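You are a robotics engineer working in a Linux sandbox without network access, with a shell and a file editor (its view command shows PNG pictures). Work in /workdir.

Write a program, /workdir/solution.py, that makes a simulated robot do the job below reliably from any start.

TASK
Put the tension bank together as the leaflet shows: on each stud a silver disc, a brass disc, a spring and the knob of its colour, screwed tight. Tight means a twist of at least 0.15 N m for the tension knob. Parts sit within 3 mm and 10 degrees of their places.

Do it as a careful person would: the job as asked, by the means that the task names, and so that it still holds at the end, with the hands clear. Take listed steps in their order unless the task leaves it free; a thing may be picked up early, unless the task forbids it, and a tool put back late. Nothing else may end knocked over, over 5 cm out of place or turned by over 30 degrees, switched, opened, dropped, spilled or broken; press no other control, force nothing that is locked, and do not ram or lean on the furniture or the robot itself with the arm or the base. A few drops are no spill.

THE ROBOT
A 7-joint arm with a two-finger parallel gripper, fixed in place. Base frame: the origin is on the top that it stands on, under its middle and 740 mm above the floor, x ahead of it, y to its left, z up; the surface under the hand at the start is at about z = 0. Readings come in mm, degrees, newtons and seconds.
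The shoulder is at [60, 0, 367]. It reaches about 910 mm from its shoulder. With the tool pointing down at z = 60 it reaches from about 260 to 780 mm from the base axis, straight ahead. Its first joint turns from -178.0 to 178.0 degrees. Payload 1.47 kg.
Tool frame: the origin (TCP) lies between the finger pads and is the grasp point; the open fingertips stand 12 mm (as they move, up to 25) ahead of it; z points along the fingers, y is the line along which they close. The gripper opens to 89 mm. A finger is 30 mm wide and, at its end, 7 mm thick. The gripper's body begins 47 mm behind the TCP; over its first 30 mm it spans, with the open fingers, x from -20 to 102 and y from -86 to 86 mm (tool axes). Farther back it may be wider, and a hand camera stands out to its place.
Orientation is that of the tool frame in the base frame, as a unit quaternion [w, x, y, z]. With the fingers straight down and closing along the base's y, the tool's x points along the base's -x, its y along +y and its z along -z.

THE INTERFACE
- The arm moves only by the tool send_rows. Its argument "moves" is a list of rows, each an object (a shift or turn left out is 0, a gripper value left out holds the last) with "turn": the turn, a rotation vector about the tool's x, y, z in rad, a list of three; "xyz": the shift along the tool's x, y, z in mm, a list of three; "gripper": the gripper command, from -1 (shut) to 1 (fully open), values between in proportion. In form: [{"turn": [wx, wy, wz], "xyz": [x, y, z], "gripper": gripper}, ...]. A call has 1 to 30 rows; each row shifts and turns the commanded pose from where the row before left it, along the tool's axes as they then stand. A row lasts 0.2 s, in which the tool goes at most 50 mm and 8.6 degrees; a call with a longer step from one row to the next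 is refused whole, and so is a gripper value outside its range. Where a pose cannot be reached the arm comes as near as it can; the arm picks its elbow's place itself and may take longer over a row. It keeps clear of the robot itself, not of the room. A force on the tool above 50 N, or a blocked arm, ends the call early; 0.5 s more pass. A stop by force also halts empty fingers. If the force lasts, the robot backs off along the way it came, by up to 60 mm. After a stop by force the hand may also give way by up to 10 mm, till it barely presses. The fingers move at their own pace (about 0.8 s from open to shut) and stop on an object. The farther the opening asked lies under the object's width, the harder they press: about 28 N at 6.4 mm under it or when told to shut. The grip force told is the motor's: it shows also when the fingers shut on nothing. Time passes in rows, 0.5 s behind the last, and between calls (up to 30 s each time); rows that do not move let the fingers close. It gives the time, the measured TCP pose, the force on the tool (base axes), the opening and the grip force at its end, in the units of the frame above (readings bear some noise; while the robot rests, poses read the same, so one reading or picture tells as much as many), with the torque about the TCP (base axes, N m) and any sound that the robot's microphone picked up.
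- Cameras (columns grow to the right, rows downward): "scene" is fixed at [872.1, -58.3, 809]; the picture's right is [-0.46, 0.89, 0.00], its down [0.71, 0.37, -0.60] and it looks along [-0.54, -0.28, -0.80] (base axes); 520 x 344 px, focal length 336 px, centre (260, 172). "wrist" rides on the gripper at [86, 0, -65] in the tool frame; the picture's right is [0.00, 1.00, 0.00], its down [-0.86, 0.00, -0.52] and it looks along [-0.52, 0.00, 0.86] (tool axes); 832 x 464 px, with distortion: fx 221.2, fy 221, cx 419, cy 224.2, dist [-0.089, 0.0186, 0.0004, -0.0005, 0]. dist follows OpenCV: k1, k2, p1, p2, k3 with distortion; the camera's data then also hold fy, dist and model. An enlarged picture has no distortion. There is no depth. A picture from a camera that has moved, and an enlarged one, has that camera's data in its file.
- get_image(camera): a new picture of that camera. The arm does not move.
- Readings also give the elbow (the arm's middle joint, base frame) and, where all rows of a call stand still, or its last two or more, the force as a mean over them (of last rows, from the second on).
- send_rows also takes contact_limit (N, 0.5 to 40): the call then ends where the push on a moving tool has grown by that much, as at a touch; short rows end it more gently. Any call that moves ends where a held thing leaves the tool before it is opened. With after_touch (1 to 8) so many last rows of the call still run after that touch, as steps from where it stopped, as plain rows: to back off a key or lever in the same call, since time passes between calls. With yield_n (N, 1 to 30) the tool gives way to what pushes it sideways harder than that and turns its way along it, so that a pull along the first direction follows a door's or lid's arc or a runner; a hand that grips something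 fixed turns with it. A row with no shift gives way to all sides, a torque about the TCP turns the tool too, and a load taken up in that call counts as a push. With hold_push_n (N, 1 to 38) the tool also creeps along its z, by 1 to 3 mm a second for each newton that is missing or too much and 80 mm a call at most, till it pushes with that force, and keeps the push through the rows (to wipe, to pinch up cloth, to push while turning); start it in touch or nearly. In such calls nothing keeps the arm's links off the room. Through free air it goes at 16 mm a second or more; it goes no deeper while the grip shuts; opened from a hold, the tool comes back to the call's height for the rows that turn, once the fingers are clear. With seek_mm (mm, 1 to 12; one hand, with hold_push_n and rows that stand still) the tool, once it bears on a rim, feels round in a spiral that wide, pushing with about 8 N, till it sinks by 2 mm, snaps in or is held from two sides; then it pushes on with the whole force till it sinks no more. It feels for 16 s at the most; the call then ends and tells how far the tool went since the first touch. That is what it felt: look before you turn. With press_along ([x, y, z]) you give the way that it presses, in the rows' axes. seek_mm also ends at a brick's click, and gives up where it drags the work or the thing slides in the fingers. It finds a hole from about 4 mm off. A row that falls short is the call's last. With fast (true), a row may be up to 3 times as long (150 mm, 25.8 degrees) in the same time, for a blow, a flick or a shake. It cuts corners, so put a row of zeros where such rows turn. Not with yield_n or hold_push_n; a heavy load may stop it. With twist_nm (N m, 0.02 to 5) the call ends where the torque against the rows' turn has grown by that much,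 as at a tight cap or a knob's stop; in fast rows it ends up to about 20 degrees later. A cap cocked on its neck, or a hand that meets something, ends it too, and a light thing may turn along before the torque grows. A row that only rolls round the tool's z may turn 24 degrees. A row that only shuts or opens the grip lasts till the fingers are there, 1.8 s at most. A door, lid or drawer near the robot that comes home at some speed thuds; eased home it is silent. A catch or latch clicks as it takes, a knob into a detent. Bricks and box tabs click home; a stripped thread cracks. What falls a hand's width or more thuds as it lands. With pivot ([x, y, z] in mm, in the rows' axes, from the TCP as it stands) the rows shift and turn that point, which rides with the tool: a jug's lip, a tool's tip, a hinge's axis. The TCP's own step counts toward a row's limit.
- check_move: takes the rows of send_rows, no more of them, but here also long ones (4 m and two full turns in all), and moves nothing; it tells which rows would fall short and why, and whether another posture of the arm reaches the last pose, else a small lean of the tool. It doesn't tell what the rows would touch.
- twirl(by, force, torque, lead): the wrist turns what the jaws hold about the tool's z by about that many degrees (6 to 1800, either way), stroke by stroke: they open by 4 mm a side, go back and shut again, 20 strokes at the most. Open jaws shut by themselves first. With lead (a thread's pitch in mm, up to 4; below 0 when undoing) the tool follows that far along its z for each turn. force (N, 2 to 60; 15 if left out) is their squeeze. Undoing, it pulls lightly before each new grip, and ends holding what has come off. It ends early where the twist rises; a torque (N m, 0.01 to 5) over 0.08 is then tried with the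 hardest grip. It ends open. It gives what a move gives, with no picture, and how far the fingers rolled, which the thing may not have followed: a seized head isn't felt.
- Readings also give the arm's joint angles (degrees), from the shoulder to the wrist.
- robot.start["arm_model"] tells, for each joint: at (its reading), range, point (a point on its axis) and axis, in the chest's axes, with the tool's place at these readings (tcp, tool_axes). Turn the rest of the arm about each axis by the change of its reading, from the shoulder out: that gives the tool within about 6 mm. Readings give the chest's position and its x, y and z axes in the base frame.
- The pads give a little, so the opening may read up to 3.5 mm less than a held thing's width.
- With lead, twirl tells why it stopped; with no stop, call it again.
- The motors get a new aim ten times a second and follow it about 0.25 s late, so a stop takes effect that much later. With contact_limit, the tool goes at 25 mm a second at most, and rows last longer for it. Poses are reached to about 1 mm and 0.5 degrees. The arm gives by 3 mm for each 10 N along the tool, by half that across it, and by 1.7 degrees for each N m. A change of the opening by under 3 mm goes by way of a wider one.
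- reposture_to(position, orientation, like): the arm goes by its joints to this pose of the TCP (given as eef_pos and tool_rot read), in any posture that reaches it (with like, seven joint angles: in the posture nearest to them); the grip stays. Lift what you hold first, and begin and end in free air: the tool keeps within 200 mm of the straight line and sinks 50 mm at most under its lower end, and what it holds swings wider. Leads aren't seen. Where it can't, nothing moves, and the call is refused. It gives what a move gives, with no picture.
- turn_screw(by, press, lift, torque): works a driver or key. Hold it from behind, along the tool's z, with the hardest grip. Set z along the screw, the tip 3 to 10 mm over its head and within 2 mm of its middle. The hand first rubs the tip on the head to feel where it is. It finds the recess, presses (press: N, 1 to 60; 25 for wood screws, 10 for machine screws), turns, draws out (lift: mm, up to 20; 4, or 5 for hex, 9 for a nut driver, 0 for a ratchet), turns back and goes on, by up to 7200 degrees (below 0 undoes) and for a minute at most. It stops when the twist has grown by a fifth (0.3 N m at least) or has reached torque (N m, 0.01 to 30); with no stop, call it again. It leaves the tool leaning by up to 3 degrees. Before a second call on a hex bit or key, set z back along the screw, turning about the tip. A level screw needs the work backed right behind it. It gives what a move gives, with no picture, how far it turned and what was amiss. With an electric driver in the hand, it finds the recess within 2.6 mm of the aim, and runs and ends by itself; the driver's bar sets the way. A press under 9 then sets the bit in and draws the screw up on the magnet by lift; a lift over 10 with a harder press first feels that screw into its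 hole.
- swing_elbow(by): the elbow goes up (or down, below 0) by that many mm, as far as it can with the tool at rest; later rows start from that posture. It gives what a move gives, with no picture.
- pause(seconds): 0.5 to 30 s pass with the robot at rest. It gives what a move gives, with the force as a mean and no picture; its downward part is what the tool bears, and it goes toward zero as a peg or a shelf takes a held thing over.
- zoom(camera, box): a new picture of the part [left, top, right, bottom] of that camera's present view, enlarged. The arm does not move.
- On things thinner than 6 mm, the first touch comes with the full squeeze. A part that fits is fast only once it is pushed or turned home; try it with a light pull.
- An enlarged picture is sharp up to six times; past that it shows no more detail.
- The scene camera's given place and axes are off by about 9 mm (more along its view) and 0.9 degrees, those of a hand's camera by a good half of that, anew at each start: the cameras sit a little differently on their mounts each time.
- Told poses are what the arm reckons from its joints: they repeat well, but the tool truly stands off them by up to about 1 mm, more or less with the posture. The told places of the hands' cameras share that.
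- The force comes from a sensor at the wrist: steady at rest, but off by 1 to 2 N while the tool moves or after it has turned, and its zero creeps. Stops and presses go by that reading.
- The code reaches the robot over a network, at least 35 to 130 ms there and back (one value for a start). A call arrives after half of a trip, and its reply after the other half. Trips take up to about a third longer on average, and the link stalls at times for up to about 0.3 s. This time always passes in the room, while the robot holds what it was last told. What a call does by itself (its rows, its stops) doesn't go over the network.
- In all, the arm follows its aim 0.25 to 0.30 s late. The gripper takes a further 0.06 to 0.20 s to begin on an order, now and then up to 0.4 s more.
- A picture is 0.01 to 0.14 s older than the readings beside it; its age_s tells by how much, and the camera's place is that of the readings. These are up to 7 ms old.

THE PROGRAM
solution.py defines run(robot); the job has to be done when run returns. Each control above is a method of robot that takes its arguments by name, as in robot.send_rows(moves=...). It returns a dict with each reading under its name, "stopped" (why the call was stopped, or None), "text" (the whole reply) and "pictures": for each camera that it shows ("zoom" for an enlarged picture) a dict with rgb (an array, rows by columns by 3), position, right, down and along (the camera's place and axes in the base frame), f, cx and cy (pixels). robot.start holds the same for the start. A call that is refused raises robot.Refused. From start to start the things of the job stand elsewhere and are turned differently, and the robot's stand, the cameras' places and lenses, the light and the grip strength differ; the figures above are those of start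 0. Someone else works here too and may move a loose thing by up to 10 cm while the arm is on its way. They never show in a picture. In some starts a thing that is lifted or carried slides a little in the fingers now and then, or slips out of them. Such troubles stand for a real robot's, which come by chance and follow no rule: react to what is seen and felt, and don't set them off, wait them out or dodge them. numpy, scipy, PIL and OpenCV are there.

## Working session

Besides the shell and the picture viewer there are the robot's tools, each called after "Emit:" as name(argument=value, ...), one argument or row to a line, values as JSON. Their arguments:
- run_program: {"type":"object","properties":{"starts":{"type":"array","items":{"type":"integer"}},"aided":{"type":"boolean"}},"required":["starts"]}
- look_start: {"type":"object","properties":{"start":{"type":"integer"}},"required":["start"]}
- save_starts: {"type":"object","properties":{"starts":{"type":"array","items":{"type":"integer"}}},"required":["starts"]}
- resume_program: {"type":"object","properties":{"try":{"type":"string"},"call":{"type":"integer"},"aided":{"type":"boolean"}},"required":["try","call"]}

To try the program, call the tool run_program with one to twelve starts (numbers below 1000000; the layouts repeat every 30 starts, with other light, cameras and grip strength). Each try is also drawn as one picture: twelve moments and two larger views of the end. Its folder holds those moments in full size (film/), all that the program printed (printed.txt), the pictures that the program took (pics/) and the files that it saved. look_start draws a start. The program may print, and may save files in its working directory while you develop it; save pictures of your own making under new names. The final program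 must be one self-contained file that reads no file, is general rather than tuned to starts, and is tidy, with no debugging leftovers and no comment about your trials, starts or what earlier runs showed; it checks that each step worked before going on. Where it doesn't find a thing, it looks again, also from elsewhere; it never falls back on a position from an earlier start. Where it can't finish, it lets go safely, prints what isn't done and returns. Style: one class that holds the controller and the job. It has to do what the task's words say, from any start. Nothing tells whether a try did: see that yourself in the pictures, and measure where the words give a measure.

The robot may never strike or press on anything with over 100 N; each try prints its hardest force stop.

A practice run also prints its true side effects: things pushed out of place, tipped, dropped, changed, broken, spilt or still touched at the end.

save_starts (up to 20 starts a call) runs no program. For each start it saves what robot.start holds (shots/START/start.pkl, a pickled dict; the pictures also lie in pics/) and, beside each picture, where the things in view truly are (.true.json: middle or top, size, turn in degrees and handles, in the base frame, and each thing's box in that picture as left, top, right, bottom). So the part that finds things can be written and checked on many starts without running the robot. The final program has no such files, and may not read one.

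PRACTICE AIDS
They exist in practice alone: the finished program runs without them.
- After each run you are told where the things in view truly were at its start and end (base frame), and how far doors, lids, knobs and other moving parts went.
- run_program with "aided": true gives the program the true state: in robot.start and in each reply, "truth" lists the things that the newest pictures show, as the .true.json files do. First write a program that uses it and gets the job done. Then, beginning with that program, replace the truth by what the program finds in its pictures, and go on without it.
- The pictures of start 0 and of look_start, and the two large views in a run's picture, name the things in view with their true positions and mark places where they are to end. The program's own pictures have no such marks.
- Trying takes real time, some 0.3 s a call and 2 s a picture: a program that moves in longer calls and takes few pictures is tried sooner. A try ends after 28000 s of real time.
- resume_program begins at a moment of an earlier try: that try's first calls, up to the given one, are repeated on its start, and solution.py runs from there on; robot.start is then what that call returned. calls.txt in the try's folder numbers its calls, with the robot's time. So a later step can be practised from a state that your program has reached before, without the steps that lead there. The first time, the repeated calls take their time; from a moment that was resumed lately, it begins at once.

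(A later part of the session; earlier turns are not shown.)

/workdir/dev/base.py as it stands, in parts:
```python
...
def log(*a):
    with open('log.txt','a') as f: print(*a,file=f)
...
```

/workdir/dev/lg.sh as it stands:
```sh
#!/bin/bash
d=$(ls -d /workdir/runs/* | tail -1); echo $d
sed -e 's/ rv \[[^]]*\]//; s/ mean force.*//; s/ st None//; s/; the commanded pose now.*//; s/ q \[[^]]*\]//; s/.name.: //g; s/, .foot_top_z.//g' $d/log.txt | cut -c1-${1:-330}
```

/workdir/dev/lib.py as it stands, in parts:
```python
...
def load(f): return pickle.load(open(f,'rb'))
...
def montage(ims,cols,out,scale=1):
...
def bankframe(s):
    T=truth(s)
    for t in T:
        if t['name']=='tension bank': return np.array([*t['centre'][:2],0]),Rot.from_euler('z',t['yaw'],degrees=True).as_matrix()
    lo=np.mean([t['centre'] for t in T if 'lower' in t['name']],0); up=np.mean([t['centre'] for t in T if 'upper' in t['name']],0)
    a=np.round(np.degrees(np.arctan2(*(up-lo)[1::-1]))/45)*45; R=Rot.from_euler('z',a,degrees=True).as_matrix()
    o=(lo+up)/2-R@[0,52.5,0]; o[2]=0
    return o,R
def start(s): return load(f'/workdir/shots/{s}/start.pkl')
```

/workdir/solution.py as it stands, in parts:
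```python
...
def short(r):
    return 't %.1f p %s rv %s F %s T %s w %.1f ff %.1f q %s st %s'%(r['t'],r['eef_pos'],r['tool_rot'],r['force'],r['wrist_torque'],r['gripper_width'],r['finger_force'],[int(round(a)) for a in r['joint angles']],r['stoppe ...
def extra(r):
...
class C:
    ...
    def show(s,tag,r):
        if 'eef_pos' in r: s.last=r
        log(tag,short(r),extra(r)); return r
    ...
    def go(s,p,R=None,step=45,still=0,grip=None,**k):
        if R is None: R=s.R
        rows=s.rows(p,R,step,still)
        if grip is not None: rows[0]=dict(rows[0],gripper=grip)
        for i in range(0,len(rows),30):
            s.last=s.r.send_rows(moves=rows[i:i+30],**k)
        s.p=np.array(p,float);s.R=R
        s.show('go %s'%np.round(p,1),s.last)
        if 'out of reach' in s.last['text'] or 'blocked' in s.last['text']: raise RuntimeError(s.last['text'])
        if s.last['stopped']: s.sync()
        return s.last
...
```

```bash
cd /workdir; mkdir -p dev/src; cat > dev/src/a_geom.py <<'EOF'
"""Assemble the thread tension bank: two discs, a spring and a tight knob on each stud.

Lengths are in mm and angles in degrees. A tool pose is (x, y, z, heading, tilt) with the
closing line level: the heading is the side that the hand camera is on, and a positive
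tilt lifts the camera. The bank's frame has its origin on the table under the plate's
middle, x from the yellow stud to the blue one and y toward the leaflet.
"""
from types import SimpleNamespace as Record

import cv2
import numpy as np
from scipy.ndimage import map_coordinates
from scipy.optimize import least_squares
from scipy.spatial.transform import Rotation

UP = np.array([0.0, 0.0, 1.0])
SHOULDER = np.array([60.0, 0.0, 367.0])
UPPER_ARM, FOREARM = 297.7, 351.2
TRAVEL_HEIGHT = 120.0

COLOURS = ("yellow", "green", "red", "blue")
STUD_X = (-97.5, -32.5, 32.5, 97.5)
MAT_TOP, PEG_TOP, PLATE_TOP, STUD_TOP, THREAD_START = 8.0, 16.0, 28.0, 67.0, 60.0
MAT = (-430, 430, -190, 130, -50, MAT_TOP)
PLATE = (-130, 130, -42.5, 42.5, -50, PLATE_TOP)
LABELS = np.array([[x, -32.0, PLATE_TOP] for x in STUD_X])
LABEL_SIZE = (28.0, 12.0)
LEAFLET_WIDTH, LEAFLET_LENGTH = 420.0, 297.0

# A profile lists (radius, height over the part's middle) from the lower lip of the hole,
# round the outside, to the upper lip. The pads take the part at the height "grip".
SILVER = Record(profile=[(3.3, -2.5), (16, -2.5), (16, 0.1), (3.3, 2.5)],
                radius=16, half=2.5, grip=-1.2, seat=28.0)
BRASS = Record(profile=[(3.3, -2.5), (16, -0.1), (16, 2.5), (3.3, 2.5)],
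               radius=16, half=2.5, grip=1.2, seat=33.0)
SPRING = Record(profile=[(9, -8), (10.7, -7.2), (7, 7.2), (5, 8)],
                radius=11, half=8, grip=-0.5, seat=38.0)
KNOB = Record(profile=[(3.3, -8), (8, -8), (13.7, -3.5), (13.7, 8), (3.3, 8)],
              radius=14, half=8, grip=1.0, seat=54.0)
SHAPES = {"silver": SILVER, "brass": BRASS, "spring": SPRING, **dict.fromkeys(COLOURS, KNOB)}


# ---------------------------------------------------------------- geometry

def unit(vectors):
    return vectors / np.maximum(np.linalg.norm(vectors, axis=-1, keepdims=True), 1e-9)


def dot(a, b):
    return np.sum(a * b, axis=-1, keepdims=True)


def wrap(angle):
    return (angle + 180.0) % 360.0 - 180.0


def angle_between(a, b):
    return float(np.degrees(np.arccos(np.clip(a @ b, -1, 1))))


def bearing(point):
    """Direction in which a point lies from the shoulder."""
    return np.degrees(np.arctan2(point[..., 1] - SHOULDER[1], point[..., 0] - SHOULDER[0]))


def turned(yaw):
    return Rotation.from_euler("z", yaw, degrees=True).as_matrix()


def table_of(*columns):
    """Every combination of the given values, as flat arrays."""
    return [grid.ravel().astype(float) for grid in np.meshgrid(*columns, indexing="ij")]


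def tool_axes(heading, tilt):
    """The tool's x, y and z as the columns of a matrix, for one pose or for many."""
    h, t = np.broadcast_arrays(np.radians(heading), np.radians(tilt))
    x = np.stack([np.cos(h) * np.cos(t), np.sin(h) * np.cos(t), np.sin(t)], -1)
    y = np.stack([np.sin(h), -np.cos(h), 0 * h], -1)
    return np.stack([x, y, np.cross(x, y)], -1)


def poses_with(tool_point, point, heading, tilt):
    """The poses that bring a point of the tool's frame to a point of the room."""
    offset = (tool_axes(heading, tilt) @ np.asarray(tool_point, float)[..., None])[..., 0]
    return np.column_stack([point - offset, heading, tilt])


def raised(pose, by):
    return pose + np.array([0, 0, by, 0, 0])


def between(corners, step):
    """Poses along straight lines through the corners, no more than a row apart."""
    poses = []
    for a, b in zip(corners, corners[1:]):
        rows = max(np.linalg.norm((b - a)[:3]) / step, np.linalg.norm((b - a)[3:]) / 7.0)
        if rows > 1e-3:
            poses += list(np.linspace(a, b, int(np.ceil(rows)) + 1)[1:])
    return np.array(poses or corners[-1:])


def fingertip(width):
    """How far the fingertips stand ahead of the TCP at an opening."""
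    return np.sqrt(55.0 ** 2 - ((width - 18) / 2) ** 2) - 30.0


def hand_boxes(narrow, wide):
    """Boxes in the tool's frame round the hand, its fingers anywhere between two openings."""
    tip = fingertip(narrow)
    boxes = []
    for thick, low, high in ((7, tip - 17, tip), (14, tip - 48, tip - 17), (30, -47, tip - 44)):
        near, far = narrow / 2, wide / 2 + thick
        boxes += [(-15, 15, near, far, low, high), (-15, 15, -far, -near, low, high)]
    knuckles = 54 + 0.37 * wide
    return boxes + [(-18, 18, -knuckles, knuckles, -85, -43), (-27, 27, -52, 52, -75, -47),
                    (-38, 38, -52, 52, -150, -75), (-57, -30, -18, 18, -128, -76),
                    (35, 75, -16, 16, -125, -82), (68, 108, -16, 16, -92, -50)]


def box_points(box, spacing):
    """A grid of points over the faces of a box."""
    low, high = np.reshape(box, (3, 2)).T
    counts = np.ceil((high - low) / spacing).astype(int) + 1
    points = np.column_stack(table_of(*map(np.linspace, low, high, counts)))
    return points[np.any(np.isclose(points, low) | np.isclose(points, high), axis=1)]


def box_distance(points, box):
    low, high = np.reshape(box, (3, 2)).T
    beyond = np.maximum(low - points, points - high)
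    return np.linalg.norm(np.maximum(beyond, 0), axis=-1) + np.minimum(beyond.max(-1), 0)


def arm_joints(poses):
    """Flange, wrist and elbow for poses, with the elbow up."""
    along = tool_axes(poses[:, 3], poses[:, 4])[..., 2]
    flange = poses[:, :3] - 247 * along
    outward = unit((flange - SHOULDER) * [1, 1, 0])
    wrist = flange - 76 * unit(outward - dot(outward, along) * along)
    span = np.linalg.norm(wrist - SHOULDER, axis=-1, keepdims=True)
    ahead = (wrist - SHOULDER) / span
    run = (span ** 2 + UPPER_ARM ** 2 - FOREARM ** 2) / (2 * span)
    rise = np.sqrt(np.maximum(UPPER_ARM ** 2 - run ** 2, 0))
    return flange, wrist, SHOULDER + run * ahead + rise * unit(UP - dot(UP, ahead) * ahead)


def within_reach(poses):
    wrist = arm_joints(poses)[1] - SHOULDER
    span = np.linalg.norm(wrist, axis=-1)
    return ((span < 642) & (np.hypot(wrist[:, 0], wrist[:, 1]) > 140)
            & (np.abs(poses[:, 3] - bearing(poses)) < 165))


def tool_reading(reply):
    w, x, y, z = reply["tool_rot"]
    return np.array(reply["eef_pos"], float), Rotation.from_quat([x, y, z, w]).as_matrix()


EOF
cat > dev/src/b_pics.py <<'EOF'
# ---------------------------------------------------------------- pictures

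def view_of(picture):
    """A picture with its camera as told; "clear" marks the pixels that the hand leaves free."""
    told = np.array([picture["right"], picture["down"], picture["along"]], float).T
    rgb = np.asarray(picture["rgb"], np.float32)
    return Record(rgb=rgb, clear=np.ones(rgb.shape[:2], np.float32),
                  origin=np.array(picture["position"], float),
                  axes=Rotation.from_matrix(told).as_matrix(),
                  focal=np.array([picture["f"], picture.get("fy", picture["f"])], float),
                  middle=np.array([picture["cx"], picture["cy"]], float),
                  dist=picture.get("dist"))


def project(view, points):
    local = (points - view.origin) @ view.axes
    flat = local[..., :2] / np.maximum(local[..., 2:], 1e-3)
    if view.dist is not None:
        k1, k2, p1, p2, k3 = view.dist
        x, y = np.moveaxis(np.clip(flat, -5, 5), -1, 0)
        r2 = x * x + y * y
        gain = np.maximum(1 + r2 * (k1 + r2 * (k2 + r2 * k3)), 0.6)
        flat = np.stack([x * gain + 2 * p1 * x * y + p2 * (r2 + 2 * x * x),
                         y * gain + 2 * p2 * x * y + p1 * (r2 + 2 * y * y)], -1)
    return flat * view.focal + view.middle


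def blur(image, sigma):
    return cv2.GaussianBlur(image, (0, 0), sigma)


def disc(radius):
    return cv2.getStructuringElement(cv2.MORPH_ELLIPSE, (2 * radius + 1, 2 * radius + 1))


def resample(view, points):
    """What a view shows at a grid of points, and where it shows anything."""
    pixels = np.clip(project(view, points), -9, 9999).astype(np.float32)
    clear = cv2.remap(view.clear, pixels, None, cv2.INTER_LINEAR) > 0.99
    steps = np.linalg.norm(np.diff(pixels, axis=1), axis=-1)[clear[:, 1:]]
    smooth = blur(view.rgb, 0.4 * max(np.median(steps), 1)) if steps.size else view.rgb
    return cv2.remap(smooth, pixels, None, cv2.INTER_LINEAR, borderMode=cv2.BORDER_REPLICATE), clear


def level_grid(xs, ys, height):
    return np.stack(np.broadcast_arrays(xs[None, :], ys[:, None], height), -1).astype(float)


def brightness(rgb):
    return np.log(rgb.mean(-1) + 6)


def tint(rgb):
    """Colour without brightness as a complex number: its angle is the hue, red at zero."""
    r, g, b = np.moveaxis(rgb / (rgb.mean(-1, keepdims=True) + 10), -1, 0)
    return (r - (g + b) / 2) + 1j * np.sqrt(0.75) * (g - b)


HUES = {"red": 0.0, "yellow": 48.0, "brass": 42.0, "green": 135.0, "blue": 220.0}


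def colour_strength(tints, name):
    """How strongly tints show the named colour."""
    seen = tints * np.exp(-1j * np.radians(HUES[name]))
    return np.maximum(seen.real - 1.5 * np.abs(seen.imag), 0).astype(np.float32)


def peaks(score, least, radius):
    """Row and column of the local maxima of a map, the highest first."""
    rows, columns = np.nonzero((score >= cv2.dilate(score, disc(radius))) & (score > least))
    order = np.argsort(-score[rows, columns])
    return list(zip(rows[order], columns[order]))


def spot_bank(view):
    """Score, origin and yaw of the best row of four labels on a bright plate."""
    xs, ys = np.arange(-300.0, 900, 2), np.arange(-800.0, 800, 2)
    grid = level_grid(xs, ys, PLATE_TOP)
    rgb, clear = resample(view, grid)
    tints = tint(rgb) - tint(cv2.medianBlur(rgb.astype(np.uint8), 21).astype(np.float32))
    maps = [blur(colour_strength(tints, name) * clear, 1.5) for name in COLOURS]
    light = blur(brightness(rgb), 2)

    def read(image, points):
        return map_coordinates(image, [(points[:, 1] - ys[0]) / 2, (points[:, 0] - xs[0]) / 2], order=1)

    best = (0.0, None, None)
    yellows, blues = ([grid[p] for p in peaks(m, 0.08, 5)[:40]] for m in (maps[0], maps[3]))
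    for yellow in yellows:
        for blue in blues:
            if abs(np.linalg.norm(blue - yellow) - np.ptp(STUD_X)) > 14:
                continue
            yaw = np.degrees(np.arctan2(*(blue - yellow)[1::-1]))
            origin = (yellow + blue) / 2 - turned(yaw) @ LABELS.mean(0)
            row = np.linspace(yellow, blue, 4)
            colours = min(read(m, row)[i] for i, m in enumerate(maps))
            plate, before, behind = (np.median(read(light, (LABELS + [0, y, 0]) @ turned(yaw).T + origin))
                                     for y in (20, -35, 95))
            score = colours * np.clip((plate - max(before, behind)) / 0.3, 0, 1)
            if score > best[0]:
                best = (score, origin, yaw)
    return best


def spot_label(view, expected, axes, name):
    """Middle of a label near where it is expected, if it is wholly in view."""
    steps = np.arange(-26.0, 26.1, 0.25)
    grid = level_grid(steps, steps, 0.0) @ axes.T + expected
    rgb, clear = resample(view, grid)
    strength = blur(colour_strength(tint(rgb), name) * clear, 1.0)
    level = np.percentile(strength, 95)
    if level < 0.2:
        return None
    count, blobs, stats, _ = cv2.connectedComponentsWithStats((strength > level / 2).astype(np.uint8))
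    for blob in range(1, count):
        length, depth, area = stats[blob, 2:] * [0.25, 0.25, 0.25 ** 2]
        inside = blobs == blob
        if (np.allclose((length, depth), LABEL_SIZE, atol=3.5) and area > 0.82 * length * depth
                and clear[cv2.dilate(inside.astype(np.uint8), disc(4)) > 0].all()):
            return grid[inside].mean(0)
    return None


EOF
cat > dev/t_bank.py <<'EOF'
import sys; sys.path.insert(0,'/workdir/dev')
import lib
exec(open('/workdir/dev/src/a_geom.py').read()+open('/workdir/dev/src/b_pics.py').read())
import time
for s in range(30):
    st=lib.start(s); o,R=lib.bankframe(s); y0=np.degrees(np.arctan2(R[1,0],R[0,0])); out=[]
    for c in ('scene','wrist'):
        t=time.time(); sc,og,yaw=spot_bank(view_of(st['pictures'][c]))
        out.append('%s %.2f %s'%(c,sc,'-' if og is None else '%s %.1f'%((og-o).round()[:2],wrap(yaw-y0))))
    v=view_of(st['pictures']['wrist']); p,A=tool_reading(st)
    print(s,out,((v.origin-p)@A).round(1),((p-o)@R).round(),v.focal,np.round(v.dist[:2],3))
EOF
python3 dev/t_bank.py
```

```text
0 ['scene 0.38 [-3. 16.] -0.6', 'wrist 0.28 [-3. -1.] 0.0'] [ 86.5  -1.  -64.1] [183. 126. 339.] [221.2 221. ] [-0.089  0.019]
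1 ['scene 0.60 [-5. -1.] 0.0', 'wrist 0.49 [-2. -1.] -0.8'] [ 84.9   0.3 -63.7] [-28.   2. 289.] [221.2 221. ] [-0.089  0.019]
2 ['scene 0.53 [ 16. -12.] 0.0', 'wrist 0.51 [-5. -5.] 0.0'] [ 86.8  -1.3 -63.6] [  67. -125.  352.] [221.2 221. ] [-0.089  0.019]
3 ['scene 0.31 [-10.  19.] 0.0', 'wrist 0.23 [-5.  2.] 0.6'] [ 86.3  -1.3 -64. ] [-447.   59.  336.] [221.2 221. ] [-0.089  0.019]
4 ['scene 0.57 [ 9. -5.] 0.0', 'wrist 0.00 [ 22. 702.] -168.8'] [ 86.4  -1.3 -63.6] [-107. -355.  271.] [221.2 221. ] [-0.089  0.019]
5 ['scene 0.48 [-2. -6.] 0.6', 'wrist 0.43 [-2. -2.] -0.6'] [ 86.9  -1.1 -64. ] [-228.   83.  256.] [221.2 221. ] [-0.089  0.019]
6 ['scene 0.53 [  3. -10.] 0.8', 'wrist 0.52 [ 4. -4.] 0.0'] [ 85.2  -0.4 -64.2] [ 101. -235.  339.] [221.2 221. ] [-0.089  0.019]
7 ['scene 0.46 [ 18. -10.] -0.6', 'wrist 0.46 [1. 8.] -0.6'] [ 85.8   0.7 -64.1] [ -82. -184.  306.] [221.2 221. ] [-0.089  0.019]
8 ['scene 0.00 [-594. -461.] 142.9', 'wrist 0.39 [5. 1.] 0.0'] [ 85.9  -1.6 -63.6] [-12. -23. 317.] [221.2 221. ] [-0.089  0.019]
9 ['scene 0.42 [-38.   4.] -0.6', 'wrist 0.55 [-5. -4.] -0.6'] [ 85.7   0.6 -64.2] [ -19. -226.  258.] [221.2 221. ] [-0.089  0.019]
10 ['scene 0.38 [ 1. 12.] -0.4', 'wrist 0.48 [ -7. -10.] -0.4'] [ 86.5   1.  -63.9] [291.  51. 264.] [221.2 221. ] [-0.089  0.019]
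11 ['scene 0.47 [ 1. -3.] -1.2', 'wrist 0.53 [-4.  5.] 0.0'] [ 85.4   0.7 -64. ] [  13. -266.  355.] [221.2 221. ] [-0.089  0.019]
12 ['scene 0.25 [ -4. -27.] -0.6', 'wrist 0.30 [-4. -3.] 0.6'] [ 85.4  -0.2 -63.8] [ -96. -175.  299.] [221.2 221. ] [-0.089  0.019]
13 ['scene 0.46 [-7.  6.] -0.6', 'wrist 0.49 [ 7. -8.] -0.6'] [ 86.8  -1.1 -63.4] [  -1. -205.  298.] [221.2 221. ] [-0.089  0.019]
14 ['scene 0.43 [14. 14.] -1.3', 'wrist 0.52 [-3.  3.] -0.4'] [ 87.2  -0.7 -63.9] [-259.   36.  360.] [221.2 221. ] [-0.089  0.019]
15 ['scene 0.46 [ -1. -23.] 0.0', 'wrist 0.41 [-10.  -1.] 0.0'] [ 85.3   0.7 -64. ] [-354.   45.  319.] [221.2 221. ] [-0.089  0.019]
16 ['scene 0.40 [-7. -6.] -0.6', 'wrist 0.39 [-3. 10.] 0.6'] [ 85.7   1.2 -63.6] [-102.   16.  336.] [221.2 221. ] [-0.089  0.019]
17 ['scene 0.48 [-16.   4.] 0.6', 'wrist 0.43 [ 0. -4.] -0.6'] [ 85.5   1.6 -63.4] [-157.    0.  259.] [221.2 221. ] [-0.089  0.019]
18 ['scene 0.56 [  1. -31.] 0.0', 'wrist 0.42 [  5. -14.] -0.8'] [ 85.5  -0.8 -63.7] [ -16. -337.  272.] [221.2 221. ] [-0.089  0.019]
19 ['scene 0.35 [-3. 10.] -0.6', 'wrist 0.48 [5. 5.] 0.0'] [ 84.   -1.2 -61.7] [  22. -135.  346.] [221.2 221. ] [-0.089  0.019]
20 ['scene 0.53 [-21.  19.] 0.0', 'wrist 0.45 [-10.   8.] 0.6'] [ 87.3   1.4 -63.7] [-28. -79. 356.] [221.2 221. ] [-0.089  0.019]
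21 ['scene 0.55 [0. 2.] -0.6', 'wrist 0.44 [-4.  1.] 0.0'] [ 85.8   1.3 -63.8] [-241.   81.  285.] [221.2 221. ] [-0.089  0.019]
22 ['scene 0.36 [1. 6.] -0.4', 'wrist 0.48 [5. 6.] -0.4'] [ 86.2  -1.  -63.8] [-23.  -2. 262.] [221.2 221. ] [-0.089  0.019]
23 ['scene 0.26 [-3. -8.] 0.4', 'wrist 0.50 [ 3. -8.] -0.4'] [ 85.   -0.7 -63.4] [ 105. -146.  256.] [221.2 221. ] [-0.089  0.019]
24 ['scene 0.33 [-17.  12.] 0.6', 'wrist 0.40 [ 8. 12.] 0.6'] [ 85.4   0.5 -64. ] [-113. -340.  360.] [221.2 221. ] [-0.089  0.019]
25 ['scene 0.46 [  6. -11.] 1.2', 'wrist 0.46 [ 7. -3.] 0.0'] [ 86.9  -1.  -63.8] [-126.  -74.  301.] [221.2 221. ] [-0.089  0.019]
26 ['scene 0.45 [3. 1.] -1.2', 'wrist 0.39 [-2. -9.] 0.6'] [ 86.2   0.9 -64. ] [ -34. -324.  270.] [221.2 221. ] [-0.089  0.019]
27 ['scene 0.40 [-10. -12.] 0.0', 'wrist 0.47 [ 5. -8.] 0.4'] [ 85.5  -1.1 -63.6] [ 168. -284.  345.] [221.2 221. ] [-0.089  0.019]
28 ['scene 0.50 [-11.  10.] -0.6', 'wrist 0.38 [-6. -5.] 0.0'] [ 86.2  -1.2 -63.8] [-416.  -16.  286.] [221.2 221. ] [-0.089  0.019]
29 ['scene 0.43 [ 22. -19.] 0.0', 'wrist 0.33 [-1.  5.] 0.0'] [ 87.7   0.4 -63.7] [-322.   45.  270.] [221.2 221. ] [-0.089  0.019]
```

```bash
cd /workdir; cat > dev/src/c_fit.py <<'EOF'
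# ---------------------------------------------------------------- outlines

def edge_field(rgb, sigma):
    """Edges as complex numbers: size near 1 on any clear edge, angle twice that of its normal."""
    logs = blur(np.log(rgb + 12), sigma)
    slope = (cv2.Sobel(logs, -1, 1, 0) + 1j * cv2.Sobel(logs, -1, 0, 1)) * (sigma / 8)
    field = np.mean(slope ** 2, -1)
    size = np.abs(field).astype(np.float32)
    return (field / (cv2.dilate(size, disc(int(2 * sigma) + 1)) + 0.02 ** 2)).astype(np.complex64)


def blur_field(field, sigma):
    return blur(field.real, sigma) + 1j * blur(field.imag, sigma)


def likeness(rgb, kind):
    """A map that is higher on a part of this kind than round it; silver has no such look."""
    if kind == "silver":
        return None
    if kind == "spring":
        return -brightness(rgb)
    return 2 * colour_strength(tint(rgb), kind)


def close_up(view, centre, kind, scale=3.0, half=34):
    """A small picture aimed at a point, with a coarse and a fine map of what outlines show."""
    distance = np.linalg.norm(centre - view.origin)
    along = (centre - view.origin) / distance
    right = unit(np.cross(view.axes[:, 1], along))
    axes = np.column_stack([right, np.cross(along, right), along])
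    steps = np.arange(-half * scale, half * scale + 1) / scale
    rgb, clear = resample(view, level_grid(steps, steps, distance) @ axes.T + view.origin)
    grain = max(1.0, 0.6 * scale * distance / view.focal[0])
    edges, look = edge_field(rgb, grain), likeness(rgb, kind)
    if look is not None:
        look = cv2.morphologyEx(blur(look, 0.7), cv2.MORPH_CLOSE, disc(int(1.3 * scale)))
    levels = [Record(edges=1.8 * blur_field(edges, 0.8 * scale), reach=1.8 * scale,
                     look=None if look is None else blur(look, 0.8 * scale)),
              Record(edges=edges, reach=max(0.5 * scale, grain), look=look)]
    return Record(rgb=rgb, clear=clear, levels=levels, origin=view.origin, axes=axes, dist=None,
                  focal=scale * distance, middle=half * scale)


def outline(shape, centres, axes, eye, count=36):
    """Points, tangents and lengths along the edges that parts show to an eye, and which of
    them lie on the silhouette. Hidden points have no length."""
    sight = eye - centres
    height = dot(sight, axes)
    aside = sight - height * axes + 1e-3
    spread = np.linalg.norm(aside, axis=-1, keepdims=True)
    frames = np.stack([aside / spread, np.cross(axes, aside / spread), axes], 1)
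    profile = np.array(shape.profile, float)
    normals = unit(np.diff(profile, axis=0)) @ [[0, -1], [1, 0]]
    turn = np.linspace(0, 2 * np.pi, count, endpoint=False) + np.zeros_like(height)
    cos, sin = np.cos(turn), np.sin(turn)
    facing = [n[0] * (spread * cos - r) + n[1] * (height - h) > 0 for n, (r, h) in zip(normals, profile)]
    pieces = []
    for (r, h), below, above in zip(profile, facing[:1] + facing, facing + facing[-1:]):
        step = 2 * np.pi * r / count
        pieces.append(([r * cos, r * sin, h + 0 * cos], [-step * sin, step * cos, 0 * cos],
                       below | above, below ^ above))
    (r0, h0), (r1, h1), normal = profile[-3], profile[-2], normals[-2]
    graze = (r0 - normal[1] * (height - h0) / normal[0]) / spread
    share = np.tile((np.arange(6) + 0.5) / 6, 2)
    cos = np.clip(graze, -1, 1) + 0 * share
    sin = np.sqrt(1 - cos ** 2) * np.repeat([1, -1], 6)
    r, h, shown = r0 + share * (r1 - r0), h0 + share * (h1 - h0), np.abs(cos) < 1
    pieces.append(([r * cos, r * sin, h + 0 * cos],
                   [(r1 - r0) / 6 * cos, (r1 - r0) / 6 * sin, (h1 - h0) / 6 + 0 * cos], shown, shown))
    points, tangents, shown, silhouette = (np.concatenate(column, -1) for column in zip(*pieces))
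    return (np.moveaxis(points, 0, -1) @ frames + centres[:, None],
            np.moveaxis(tangents, 0, -1) @ frames, shown, silhouette)


def pick_pixels(image, pixels):
    """Values of an image at pixels given as complex numbers."""
    columns, rows = pixels.real.astype(np.float32), pixels.imag.astype(np.float32)
    if np.iscomplexobj(image):
        return pick_pixels(image.real, pixels) + 1j * pick_pixels(image.imag, pixels)
    return cv2.remap(np.ascontiguousarray(image, np.float32), columns, rows, cv2.INTER_LINEAR)


def agreement(patch, level, shape, centres, axes):
    """How well a close-up bears out each of many placings of a part, from 0 to about 1."""
    points, tangents, shown, silhouette = outline(shape, centres, axes, patch.origin)
    pixels, ends, middles = (project(patch, p) @ [1, 1j] for p in (points, points + tangents, centres))
    length = np.abs(ends - pixels) * shown + 1e-6
    normals = 1j * (ends - pixels) / (np.abs(ends - pixels) + 1e-6)
    weight = length * pick_pixels(patch.clear, pixels)
    maps = patch.levels[level]

    def mean(values, chosen):
        seen = np.sum(weight * chosen, 1)
        return np.sum(weight * chosen * values, 1) / np.maximum(seen, 0.55 * np.sum(length * chosen, 1))

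    score = mean((pick_pixels(maps.edges, pixels) * np.conj(normals) ** 2).real, shown)
    if maps.look is None:
        return score
    outward = maps.reach * normals * np.sign(((pixels - middles[:, None]) * np.conj(normals)).real)
    contrast = pick_pixels(maps.look, pixels - outward) - pick_pixels(maps.look, pixels + outward)
    return 0.6 * score + 0.4 * mean(np.tanh(contrast / 0.7), silhouette)


def refine(rate, mean, spread, rounds=10, crowd=160):
    """Climb to a high rating by drawing round the best guesses so far."""
    random = np.random.default_rng(0)
    mean, scatter = np.array(mean, float), np.diag(np.square(spread)).astype(float)
    for _ in range(rounds):
        guesses = random.multivariate_normal(mean, scatter, crowd)
        guesses[0] = mean
        best = guesses[np.argsort(-rate(guesses))[:crowd // 8]]
        scatter = 0.3 * scatter + 0.7 * (best - mean).T @ (best - mean) / len(best)
        mean = best.mean(0)
    return mean, float(rate(mean[None])[0])


def fit_part(patches, kind, centre, axis, shift, lean, trust=0.0):
    """The placing of a part near a guess that best suits the close-ups.

    shift (x, y, z) and lean tell how far off the guess may be, trust what leaving it costs."""
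    first = unit(np.cross(axis, [0.6, 0.8, 0.01]))
    sideways = np.array([first, np.cross(axis, first)])
    spread = np.array([*shift, np.radians(lean), np.radians(lean)]) + 1e-4

    def placings(changes):
        return centre + changes[:, :3], unit(axis + changes[:, 3:] @ sideways)

    def rate(changes, level):
        scores = [agreement(patch, level, SHAPES[kind], *placings(changes)) for patch in patches]
        return np.mean(scores, 0) - trust * np.log1p((changes / spread) ** 2).sum(1)

    rough, _ = refine(lambda changes: rate(changes, 0), np.zeros(5), spread, rounds=6)
    fine, score = refine(lambda changes: rate(changes, 1), rough, np.minimum(spread, [.6, .6, 1, .08, .08]))
    centres, axes = placings(fine[None])
    return Record(kind=kind, centre=centres[0], axis=axes[0], score=score)


EOF
cat > dev/src/e_class.py <<'EOF'
class Setback(RuntimeError):
    """A step did not work out; it may be tried again."""


class TensionBank:
    """The controller and the job."""

    def __init__(self, robot):
        self.robot = robot
        self.reply = robot.start
        joints = robot.start["joint angles"]
        self.pose = np.array([0, 0, 0, joints[0] + joints[2] - joints[6], 0], float)
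        self.adopt_reading()
        self.opening = robot.start["gripper_width"]
        camera = view_of(robot.start["pictures"]["wrist"])
        self.camera_origin = (camera.origin - self.aim) @ self.aim_axes
        self.camera_axes = self.aim_axes.T @ camera.axes
        self.lens = Record(focal=camera.focal, middle=camera.middle, size=camera.rgb.shape[1::-1])
        self.white = np.ones(3, np.float32)
        self.origin, self.yaw = None, None
        self.leaflet = Record(origin=np.array([0.0, 155.0, 0.0]), yaw=0.0, lean=27.0, width=540.0)
        self.parts = []
        self.pegs = []
        self.stacks = [[] for _ in STUD_X]
        self.held = None

    # ------------------------------------------------------------ the work place

    def to_room(self, points):
        return np.asarray(points, float) @ turned(self.yaw).T + self.origin

    def to_bank(self, points):
        return (points - self.origin) @ turned(self.yaw)

    def stud(self, index, height):
        return self.to_room([STUD_X[index], 0, height])

    def ground(self, points):
        """Height of the table, the mat or the plate under points."""
        local = self.to_bank(points) * [1, 1, 0]
        return np.max([box[5] * (box_distance(local, box) < 1.0) for box in (MAT, PLATE)], 0)

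    def leaflet_axes(self, yaw, lean):
        return Rotation.from_euler("xz", [-lean, yaw], degrees=True).as_matrix()

    def furniture_distance(self, points):
        """Distance from the leaflet, the wall and its shelves, and the robot's stand."""
        local = self.to_bank(points)
        sheet = (local - self.leaflet.origin) @ self.leaflet_axes(self.leaflet.yaw, self.leaflet.lean)
        half = self.leaflet.width / 2
        mirrored = np.abs(local) * [1, 0, 0] + local * [0, 1, 1]
        return np.min([box_distance(sheet, (-half, half, 0, 300, 0, LEAFLET_LENGTH)) - 4,
                       box_distance(mirrored, (235, 2000, 140, 2000, 325, 2000)),
                       375 - local[..., 1],
                       box_distance(points, (-145, 145, -145, 225, -50, 105)),
                       np.hypot(points[..., 0] - SHOULDER[0], points[..., 1]) - 75], 0)

    def uprights(self, skip):
        """x, y, radius and top of the small things, but for the part or the stud to skip."""
        things = [(*peg[:2], 9, 21) for peg in self.pegs]
        for index, stack in enumerate(self.stacks):
            things.append((*self.to_room([STUD_X[index] + 22, 24, 0])[:2], 6, 38))
            if stack:
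                top = SHAPES[stack[-1]]
                things.append((*self.stud(index, 0)[:2], 17, top.seat + 2 * top.half))
            if skip is not stack:
                things.append((*self.stud(index, 0)[:2], 8, STUD_TOP + 3))
        for part in self.parts:
            shape = SHAPES[part.kind]
            if part is not skip:
                level = abs(part.axis[2]) > 0.95
                things.append((*part.centre[:2], shape.radius + (2 if level else 4),
                               part.centre[2] + 2 + (shape.half if level else shape.radius)))
        return np.array(things, float)

    def clearance(self, poses, narrow, wide, skip=None):
        """Least distance of the hand and the arm from the things round them, over poses."""
        boxes = hand_boxes(narrow, wide)
        tips = np.vstack([box_points(box, 5) for box in boxes[:2]])
        rest = np.vstack([box_points(box, 9 if k < 4 else 16) for k, box in enumerate(boxes[2:])])
        margins = np.r_[np.zeros(len(tips)), np.full(len(rest), 2.0)]
        axes = tool_axes(poses[:, 3], poses[:, 4])
        hand = np.vstack([tips, rest]) @ np.swapaxes(axes, 1, 2) + poses[:, None, :3]
        flange, wrist, elbow = arm_joints(poses)
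        arm = np.concatenate([np.linspace(flange + 90 * axes[..., 2], flange, 4), np.linspace(flange, wrist, 3),
                              np.linspace(wrist, (wrist + elbow) / 2, 5)])
        least = [(self.furniture_distance(hand) - margins).min(), self.furniture_distance(arm).min() - 50]
        low = hand[..., 2] < 100
        if low.any():
            points, margins = hand[low], np.broadcast_to(margins, low.shape)[low]
            things, local = self.uprights(skip), self.to_bank(points)
            aside = np.linalg.norm(points[:, None, :2] - things[:, :2], axis=-1) - things[:, 2]
            small = np.maximum(aside, points[:, 2:] - things[:, 3]).min(1)
            flat = np.min([box_distance(local, MAT), box_distance(local, PLATE), points[:, 2]], 0)
            least.append((np.minimum(small, flat - 1.0) - margins).min())
        return min(least)

    # ------------------------------------------------------------ moving

    def adopt_reading(self):
        """Take the tool's pose as read for the pose that the next rows start from."""
        self.aim, self.aim_axes = tool_reading(self.reply)
        closing, camera = self.aim_axes[:, 1], self.aim_axes[:, 0]
        heading = self.pose[3] + wrap(np.degrees(np.arctan2(closing[0], -closing[1])) - self.pose[3])
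        self.pose = np.array([*self.aim, heading, np.degrees(np.arctan2(camera[2], -self.aim_axes[2, 2]))])

    def rows_through(self, poses):
        rows, at, axes = [], self.aim, self.aim_axes
        for pose in poses:
            next_axes = tool_axes(*pose[3:])
            rows.append({"xyz": ((pose[:3] - at) @ axes).tolist(),
                         "turn": Rotation.from_matrix(axes.T @ next_axes).as_rotvec().tolist()})
            at, axes = pose[:3], next_axes
        return rows

    def move(self, *corners, step=40.0, touch=None):
        """Go straight through poses. With touch, tell whether the way was free of contact."""
        poses = between([self.pose, *corners], step)
        limit = {} if touch is None else {"contact_limit": touch}
        for first in range(0, len(poses), 28):
            share = poses[first:first + 28]
            self.reply = self.robot.send_rows(moves=self.rows_through(share) + [{}], **limit)
            at, axes = tool_reading(self.reply)
            stopped = self.reply["stopped"]
            if stopped or np.linalg.norm(at - share[-1, :3]) > 4 or "out of reach" in self.reply["text"]:
                self.adopt_reading()
                if touch is not None and stopped and "force on the tool changed" in stopped:
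                    return False
                raise Setback(f"a move ended early ({stopped or 'it fell short'})")
            self.pose = share[-1]
            wanted = tool_axes(*self.pose[3:])
            error = Rotation.from_matrix(wanted.T @ axes).as_rotvec()
            self.aim = self.pose[:3] + 0.3 * (at - self.pose[:3])
            self.aim_axes = wanted @ Rotation.from_rotvec(0.3 * error).as_matrix()
        return True

    def set_opening(self, width):
        self.opening = width
        self.reply = self.robot.send_rows(moves=[{"gripper": float(np.clip(width / 44.5 - 1, -1, 1))}])
        return self.reply["gripper_width"]

    def reachable(self, corners):
        poses = between([self.pose, *corners], 40.0)
        chosen = np.unique(np.linspace(0, len(poses) - 1, 30).round().astype(int))
        return "every row is in reach" in self.robot.check_move(moves=self.rows_through(poses[chosen]))["text"]

    def route(self, goal, opening, onward=()):
        """Corners of a clear way to a pose, over the parts, from which the onward poses are in reach."""
        def aloft(pose):
            return raised(pose, max(TRAVEL_HEIGHT - pose[2], 0))

        first, last = aloft(self.pose), aloft(goal)
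        front = self.to_room([0, -60, 170])
        upright = np.array([*front, bearing(front) + (first[3] - bearing(first) + last[3] - bearing(last)) / 2, 0])
        ways = [[first, last, goal], [first, upright, last, goal],
                [first, np.r_[front, first[3:]], np.r_[front, last[3:]], last, goal]]
        if np.linalg.norm((goal - self.pose)[:2]) < 8 and np.abs(goal - self.pose)[3:].max() < 4:
            ways.insert(0, [goal])
        leaving = min(self.clearance(first[None], opening, opening) - 1, 0)
        for way in ways:
            poses = between(way, 25.0)
            if (within_reach(poses[len(poses) // 4:]).all() and self.clearance(poses, opening, opening) >= leaving
                    and self.reachable([*way, *onward])):
                return way
        return None

    # ------------------------------------------------------------ looking

    def look(self, centre=None, half=45.0):
        """A picture from the hand camera; with a centre, enlarged to show that much round it."""
        at, axes = tool_reading(self.reply)
        origin, camera_axes = at + axes @ self.camera_origin, axes @ self.camera_axes
        if centre is None:
            picture = self.robot.get_image(camera="wrist")["pictures"]["wrist"]
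        else:
            local = (centre - origin) @ camera_axes
            size = np.array(self.lens.size, float)
            rows = 2 * half * self.lens.focal[0] * np.linalg.norm(local) / local[2] ** 2
            extent = size * np.clip(rows / size[1], 1 / 6, 1)
            corner = np.clip(local[:2] / local[2] * self.lens.focal + self.lens.middle - extent / 2, 0, size - extent)
            box = [int(v) for v in (*corner, *(corner + extent))]
            picture = self.robot.zoom(camera="wrist", box=box)["pictures"]["zoom"]
        view = view_of(picture)
        view.rgb /= self.white
        view.origin, view.axes, view.tool = origin, camera_axes, (at, axes)
        width = self.reply["gripper_width"]
        for box in hand_boxes(width - 1, width + 2)[:8]:
            pixels = project(view, box_points(box, 10) @ axes.T + at)
            cv2.fillConvexPoly(view.clear, cv2.convexHull(np.clip(pixels, -9999, 9999).astype(np.int32)), 0.0)
        return view

    def face(self, point, distance, twist=0.0, tilt=5.0, heading=None):
        """Bring the hand camera to look at a point, as nearly in the wished way as can be."""
        wish = bearing(point) + (twist if heading is None else wrap(heading - bearing(point)))
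        headings, tilts, extra = table_of(wish + np.arange(-150, 151, 15), tilt + np.arange(-30, 61, 10), [0, 50])
        cost = ((headings - wish) / 50) ** 2 + ((tilts - tilt) / 15) ** 2 + extra / 25
        sight = np.array([-np.sin(np.radians(12)), 0, np.cos(np.radians(12))])
        poses = poses_with(self.camera_origin + (distance + extra)[:, None] * sight, point, headings, tilts)
        usable = within_reach(poses) & (poses[:, 2] > 95) & (poses[:, 4] < 66)
        width = max(self.opening, self.reply["gripper_width"])
        for pose in poses[usable][np.argsort(cost[usable])][:120]:
            if self.clearance(pose[None], width, width) > 5:
                way = self.route(pose, width)
                if way:
                    self.move(*way)
                    return
        raise Setback("found no pose to look from")

    def find_bank(self):
        """Find the bank roughly: from where the hand is, from the scene camera, then by looking round."""
        def views():
            yield view_of(self.robot.start["pictures"]["wrist"])
            yield view_of(self.robot.start["pictures"]["scene"])
            side = bearing(self.pose)
            drawn_in = SHOULDER + turned(side) @ [330, 0, -60]
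            self.move(np.r_[drawn_in, self.pose[3:]])
            yield view_of(self.robot.get_image(camera="scene")["pictures"]["scene"])
            for twist in (0, 60, -60, 120, -120):
                self.move(np.r_[drawn_in, side + twist, 25])
                yield self.look()

        for view in views():
            score, origin, yaw = spot_bank(view)
            if score > 0.14:
                self.origin, self.yaw = origin, yaw
                return
        raise Setback("did not find the bank")

    def calibrate(self):
        """Measure the bank's place, the hand camera's mount and its white from the labels."""
        self.face(self.to_room(LABELS.mean(0)), 260)
        view = self.look()
        score, origin, yaw = spot_bank(view)
        if score > 0.14:
            self.origin, self.yaw = origin, yaw
        plate = resample(view, self.to_room(level_grid(np.arange(-110.0, 110), np.arange(-18.0, 30), PLATE_TOP)))[0]
        white = np.median(plate.reshape(-1, 3), 0)
        self.white = (white / white.mean()).astype(np.float32)
        sightings = []
        for twist, tilt, distance in ((0, 0, 230), (-100, 10, 170), (-45, 35, 170), (0, -15, 170),
                                      (45, 35, 170), (100, 10, 170), (45, 0, 150)):
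            self.face(self.to_room(LABELS.mean(0)), distance, twist, tilt)
            view = self.look()
            for label, name in zip(LABELS, COLOURS):
                seen = spot_label(view, self.to_room(label), turned(self.yaw), name)
                if seen is not None:
                    sightings.append((*view.tool, unit(seen - view.origin) @ view.axes, label))
        if len(sightings) < 12:
            raise Setback("did not see enough of the bank's labels")
        ats, axes, rays, labels = map(np.array, zip(*sightings))

        def corrected(change):
            return (self.camera_origin + change[:3],
                    self.camera_axes @ Rotation.from_rotvec(change[3:6], degrees=True).as_matrix(),
                    self.origin + [*change[6:8], 0], self.yaw + change[8])

        def misfit(change):
            camera_origin, camera_axes, origin, yaw = corrected(change)
            eyes, sights = ats + axes @ camera_origin, (axes @ (rays @ camera_axes.T)[..., None])[..., 0]
            hits = eyes + sights * (PLATE_TOP - eyes[:, 2:]) / sights[:, 2:]
            return np.r_[(hits - labels @ turned(yaw).T - origin)[:, :2].ravel(), 0.02 * change[:3], 0.2 * change[3:6]]

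        solution = least_squares(misfit, np.zeros(9), loss="soft_l1", f_scale=0.4)
        self.camera_origin, self.camera_axes, self.origin, self.yaw = corrected(solution.x)
        self.misfit = np.median(np.abs(solution.fun))
        if self.misfit > 0.8:
            raise Setback("the sightings of the labels disagree")
EOF
cat > dev/src/z_data.py <<'EOF'
import pickle, time
np.set_printoptions(precision=2,suppress=True,linewidth=200)
def log(*a):
    with open('log.txt','a') as f: print(*a,file=f)
class Dev(TensionBank):
    n=0; tag=''; T={}
    def look(s,centre=None,half=45.):
        v=super().look(centre,half); s.n+=1
        d=dict(vars(v)); d['rgb']=np.clip(v.rgb*s.white+.5,0,255).astype(np.uint8); d['clear']=v.clear.astype(bool)
        pickle.dump(dict(view=d,white=s.white,tag=s.tag,centre=centre,truth=s.robot.truth,origin=s.origin,yaw=s.yaw,pose=s.pose,q=s.reply['joint angles'],width=s.reply['gripper_width']),open('v%03d.pkl'%s.n,'wb'))
        log('pic',s.n,s.tag,s.pose.round(),np.round(s.reply['joint angles']),s.reply['t'])
        for t in s.robot.truth or []: s.T[(t['name'],*t['centre'])]=t
        return v
class Spy:
    def __init__(s,r): s.r=r; s.start=r.start; s.truth=None; s.Refused=r.Refused
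    def __getattr__(s,n):
        def f(**k):
            o=getattr(s.r,n)(**k)
            if o.get('pictures'): s.truth=o.get('truth')
            if n=='check_move' and 'every row' not in o['text']: log('CHECK',o['text'][:300])
            return o
        return f
def run(robot):
    c=Dev(Spy(robot)); c.find_bank(); c.tag='cal'; m0=c.camera_origin
    c.calibrate(); log('bank',c.origin,c.yaw,'cam',c.camera_origin,'misfit',c.misfit,'white',c.white)
    c.tag='leaf'; c.face(c.to_room([0,220,120]),380,tilt=60,heading=c.yaw+90); c.look()
    c.tag='scan'
    for x,y in ((-250,110),(0,40),(250,110),(250,-170),(0,-170),(-250,-170)):
        try: c.face(c.to_room([x,y,10]),300,tilt=15); c.look()
        except Setback as e: log('FAIL',x,y,e)
    seen={}
    for t in list(c.T.values()):
        if not any(k in t['name'] for k in('disc','spring','knob')): continue
        seen[t['name']]=seen.get(t['name'],0)+1
        if 'disc' in t['name'] and seen[t['name']]>2: continue
        p=np.array(t['centre'],float)
        try:
            c.tag='A '+t['name']; c.face(p,175); c.look(p,60)
            c.tag='B '+t['name']
            q=poses_with([0,0,19],p+[0,0,38],c.pose[3:4],np.array([c.pose[4]-5]))[0]
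            c.set_opening(48)
            w=c.route(q,48)
            if w: c.move(*w); c.look(p,36)
            else: log('no B')
        except Setback as e: log('FAIL',t['name'],p,e)
    c.move(raised(c.pose,60))
EOF
cat dev/src/{a_geom,b_pics,c_fit,e_class,z_data}.py > solution.py; python3 -c "import solution"
```

```text
(no output)
```

Emit:
run_program(
  starts=[29],
  aided=true,
)

```text
start 29: the program ran to its end; ended at 117 s after 121 calls; force stops 0; side effects: none; picture: runs/011_start29/film.png
truly, at the start (base frame, mm): lower tension disc middle [200.0, 420.0, 19.0], turned 0.0 degrees; upper tension disc middle [590.0, 420.0, 19.0], turned 0.0 degrees; cone spring middle [62.0, 300.0, 16.0], turned -30.0 degrees; lower tension disc middle [135.0, 420.0, 19.0], turned 0.0 degrees; upper tension disc middle [655.0, 420.0, 19.0], turned 0.0 degrees; cone spring middle [266.0, 263.0, 16.0], turned -148.0 degrees; lower tension disc middle [200.0, 355.0, 19.0], turned 0.0 degrees; upper tension disc middle [590.0, 355.0, 19.0], turned 0.0 degrees; cone spring middle [167.0, 309.0, 16.0], turned -31.0 degrees; lower tension disc middle [135.0, 355.0, 19.0], turned 0.0 degrees; upper tension disc middle [655.0, 355.0, 19.0], turned 0.0 degrees; cone spring middle [255.0, 170.0, 16.0], turned -176.0 degrees; tension knob middle [351.0, 176.0, 16.0], turned -165.0 degrees; tension knob middle [567.0, 170.0, 16.0], turned 105.0 degrees; tension knob middle [707.0, 487.0, 14.0], turned -176.0 degrees; tension knob middle [751.0, 233.0, 16.0], turned 19.0 degrees
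truly, at the end (base frame, mm): lower tension disc middle [200.0, 420.0, 19.0], turned 0.0 degrees; upper tension disc middle [590.0, 420.0, 19.0], turned 0.0 degrees; cone spring middle [87.0, 354.0, 16.0], turned -27.0 degrees; upper tension disc middle [655.0, 420.0, 19.0], turned 0.0 degrees; cone spring middle [266.0, 263.0, 16.0], turned -148.0 degrees; upper tension disc middle [590.0, 355.0, 19.0], turned 0.0 degrees; cone spring middle [167.0, 309.0, 16.0], turned -31.0 degrees; lower tension disc middle [135.0, 355.0, 19.0], turned 0.0 degrees; upper tension disc middle [655.0, 355.0, 19.0], turned 0.0 degrees; cone spring middle [255.0, 170.0, 16.0], turned -176.0 degrees; tension knob middle [351.0, 176.0, 16.0], turned -165.0 degrees; tension knob middle [567.0, 170.0, 16.0], turned 105.0 degrees; tension knob middle [707.0, 487.0, 14.0], turned -176.0 degrees; tension knob middle [751.0, 233.0, 16.0], turned 19.0 degrees; tension bank board middle [395.0, 305.0, 10.0], turned 0.0 degrees; tension bank middle [395.0, 335.0, 38.0], turned 0.0 degrees
```

```bash
cd /workdir; dev/lg.sh 200
```

```text
/workdir/runs/011_start29
pic 1 cal [357. 274. 215.  43.   5.] [ 45.  -5.  -2. 144.   0.  36.  -0.] 5.1
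pic 2 cal [366. 275. 189.  42.   0.] [ 45.   2.  -3. 140.  -0.  38.   0.] 6.6
pic 3 cal [360. 360. 120. -58.  10.] [ 68.  23. -14. 126.  -6.  36. 118.] 10.9
pic 4 cal [305. 306.  99.  -3.  25.] [ 80.  15. -26. 147. -69.  16. 126.] 14.2
pic 5 cal [378. 285. 141.  42. -15.] [ 42.  20.  -0. 123.   0.  52.   0.] 17.3
pic 6 cal [391. 210.  99.  87.  25.] [   7.   15.   23.  147.   71.   16. -126.] 20.4
pic 7 cal [450. 258. 120. 142.  10.] [  18.   23.   12.  126.    7.   36. -118.] 23.7
pic 8 cal [392. 245. 111.  87.   0.] [ 36.  14.  -0. 141.   0.  24. -51.] 26.8
bank [395.42 335.47   0.  ] -0.019877327179064652 cam [ 88.52  -0.24 -66.55] misfit 0.10513588762813697 white [0.96 0.99 1.05]
pic 9 leaf [396. 286. 264.  90.  60.] [  16.   -4.    4.  147.   85.   55. -136.] 29.9
pic 10 scan [193. 376. 222. 124.  15.] [ 30. -10.  36. 147.  32.  38. -82.] 32.9
pic 11 scan [340. 313. 222.  48.  15.] [  7. -10.  43. 150.  17.  24. -13.] 36.1
pic 12 scan [579. 394. 222.  37.  15.] [ 13.  35.  30.  96. -26.  40.  16.] 38.6
pic 13 scan [565. 142. 222.  16.  15.] [-11.  11.  27. 129. -10.  26.   8.] 41.1
pic 14 scan [390. 162. 238.  26.  -5.] [ -7. -10.  32. 141.   7.  53.  -6.] 43.2
pic 15 scan [280.  96. 181. 153.  35.] [ -16.   -5.   23.  150.   23.   67. -162.] 48.5
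pic 16 A lower tension disc [181. 362. 119.  72.   5.] [ 26.  10.  41. 151. -22.  17.  16.] 52.8
pic 17 B lower tension disc [200. 420.  76.  72.   0.] [ 38.  29.  30. 132. -34.  26.  24.] 56.1
pic 18 A upper tension disc [542. 382. 119.  38.   5.] [ 20.  42.  22.  97. -22.  40.  14.] 59.6
pic 19 B upper tension disc [590. 420.  76.  38.   0.] [ 26.  62.  19.  66. -21.  55.  10.] 62.5
pic 20 A cone spring [ 62. 277. 131.  90. -15.] [ 32.  -2.  59. 155.   3.  41.  -2.] 66.8
pic 21 B cone spring [ 62. 306.  72.  90. -20.] [ 41.  26.  45. 142. -29.  43.  22.] 69.4
pic 22 A lower tension disc [125. 360. 119.  80.   5.] [ 26.   9.  50. 154. -23.  17.  17.] 71.8
pic 23 B lower tension disc [135. 420.  76.  80.   0.] [ 41.  28.  35. 135. -39.  26.  28.] 75.0
pic 24 A upper tension disc [605. 385. 119.  35.   5.] [ 19.  52.  22.  80. -23.  48.  12.] 79.1
no B
pic 25 A cone spring [240. 229. 125.  52.  -5.] [  9.  -6.  45. 161.   8.  28.  -6.] 83.2
pic 26 B cone spring [268. 266.  73.  52. -10.] [ 13.  20.  35. 146. -26.  30.  19.] 85.9
pic 27 A cone spring [175. 267. 125. 101.  -5.] [ 17.  -7.  54. 162.   7.  27. -37.] 89.0
pic 28 B cone spring [166. 312.  73. 101. -10.] [ 22.  22.  45. 147. -42.  32.   4.] 91.7
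pic 29 A cone spring [253. 168. 133.  41. -25.] [ -5.   3.  45. 150.  -3.  52.   2.] 95.1
pic 30 B cone spring [262. 176.  70.  41. -30.] [ -0.  26.  38. 142. -22.  51.  17.] 97.6
pic 31 A tension knob [314. 154. 125.  31.  -5.] [-12.  -4.  44. 160.   6.  28.  -5.] 99.9
pic 32 B tension knob [354. 178.  73.  31. -10.] [ -6.  21.  34. 145. -24.  30.  18.] 102.6
pic 33 A tension knob [509. 150. 116.  19.   5.] [-12.  24.  29. 131. -26.  25.  19.] 105.1
pic 34 B tension knob [567. 170.  73.  19.   0.] [ -5.  40.  24. 112. -28.  34.  19.] 108.0
pic 35 A tension knob [645. 440. 102.  37.  15.] [ 21.  63.  26.  67. -33.  41.  16.] 111.2
no B
pic 36 A tension knob [693. 213. 116.  19.   5.] [  0.  54.  26.  79. -28.  48.  15.] 114.8
no B
```

```bash
cd /workdir; cat > dev/dl.py <<'EOF'
import sys; sys.path.insert(0,'/workdir/dev')
import lib, glob, pickle, time
from lib import montage
exec(''.join(open('/workdir/dev/src/%s.py'%n).read() for n in ('a_geom','b_pics','c_fit','d_find','e_class','f_job') if glob.glob('/workdir/dev/src/%s.py'%n)))
np.set_printoptions(precision=2,suppress=True,linewidth=200)
def ld(f):
    d=pickle.load(open(f,'rb')); v=Record(**d['view']); v.rgb=v.rgb.astype(np.float32)/d['white']; v.clear=v.clear.astype(np.float32); d['view']=v; d['f']=f
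    return Record(**d)
def u8(rgb,g=.75): return np.ascontiguousarray((255*np.clip(rgb/255,0,1)**g).astype(np.uint8))
def shown(v):
    im=u8(v.rgb); c=np.asarray(v.clear)>.5; e=cv2.morphologyEx(c.astype(np.uint8),cv2.MORPH_GRADIENT,disc(1))>0; im[e]=(255,0,0); return im
EOF
python3 -c "
exec(open('dev/dl.py').read())
montage([shown(ld('runs/011_start29/v%03d.pkl'%i).view) for i in (4,9,10,12,13,15,20,21,35,32)],2,'dev/m.png',.85)
"
```

```text
(no output)
```

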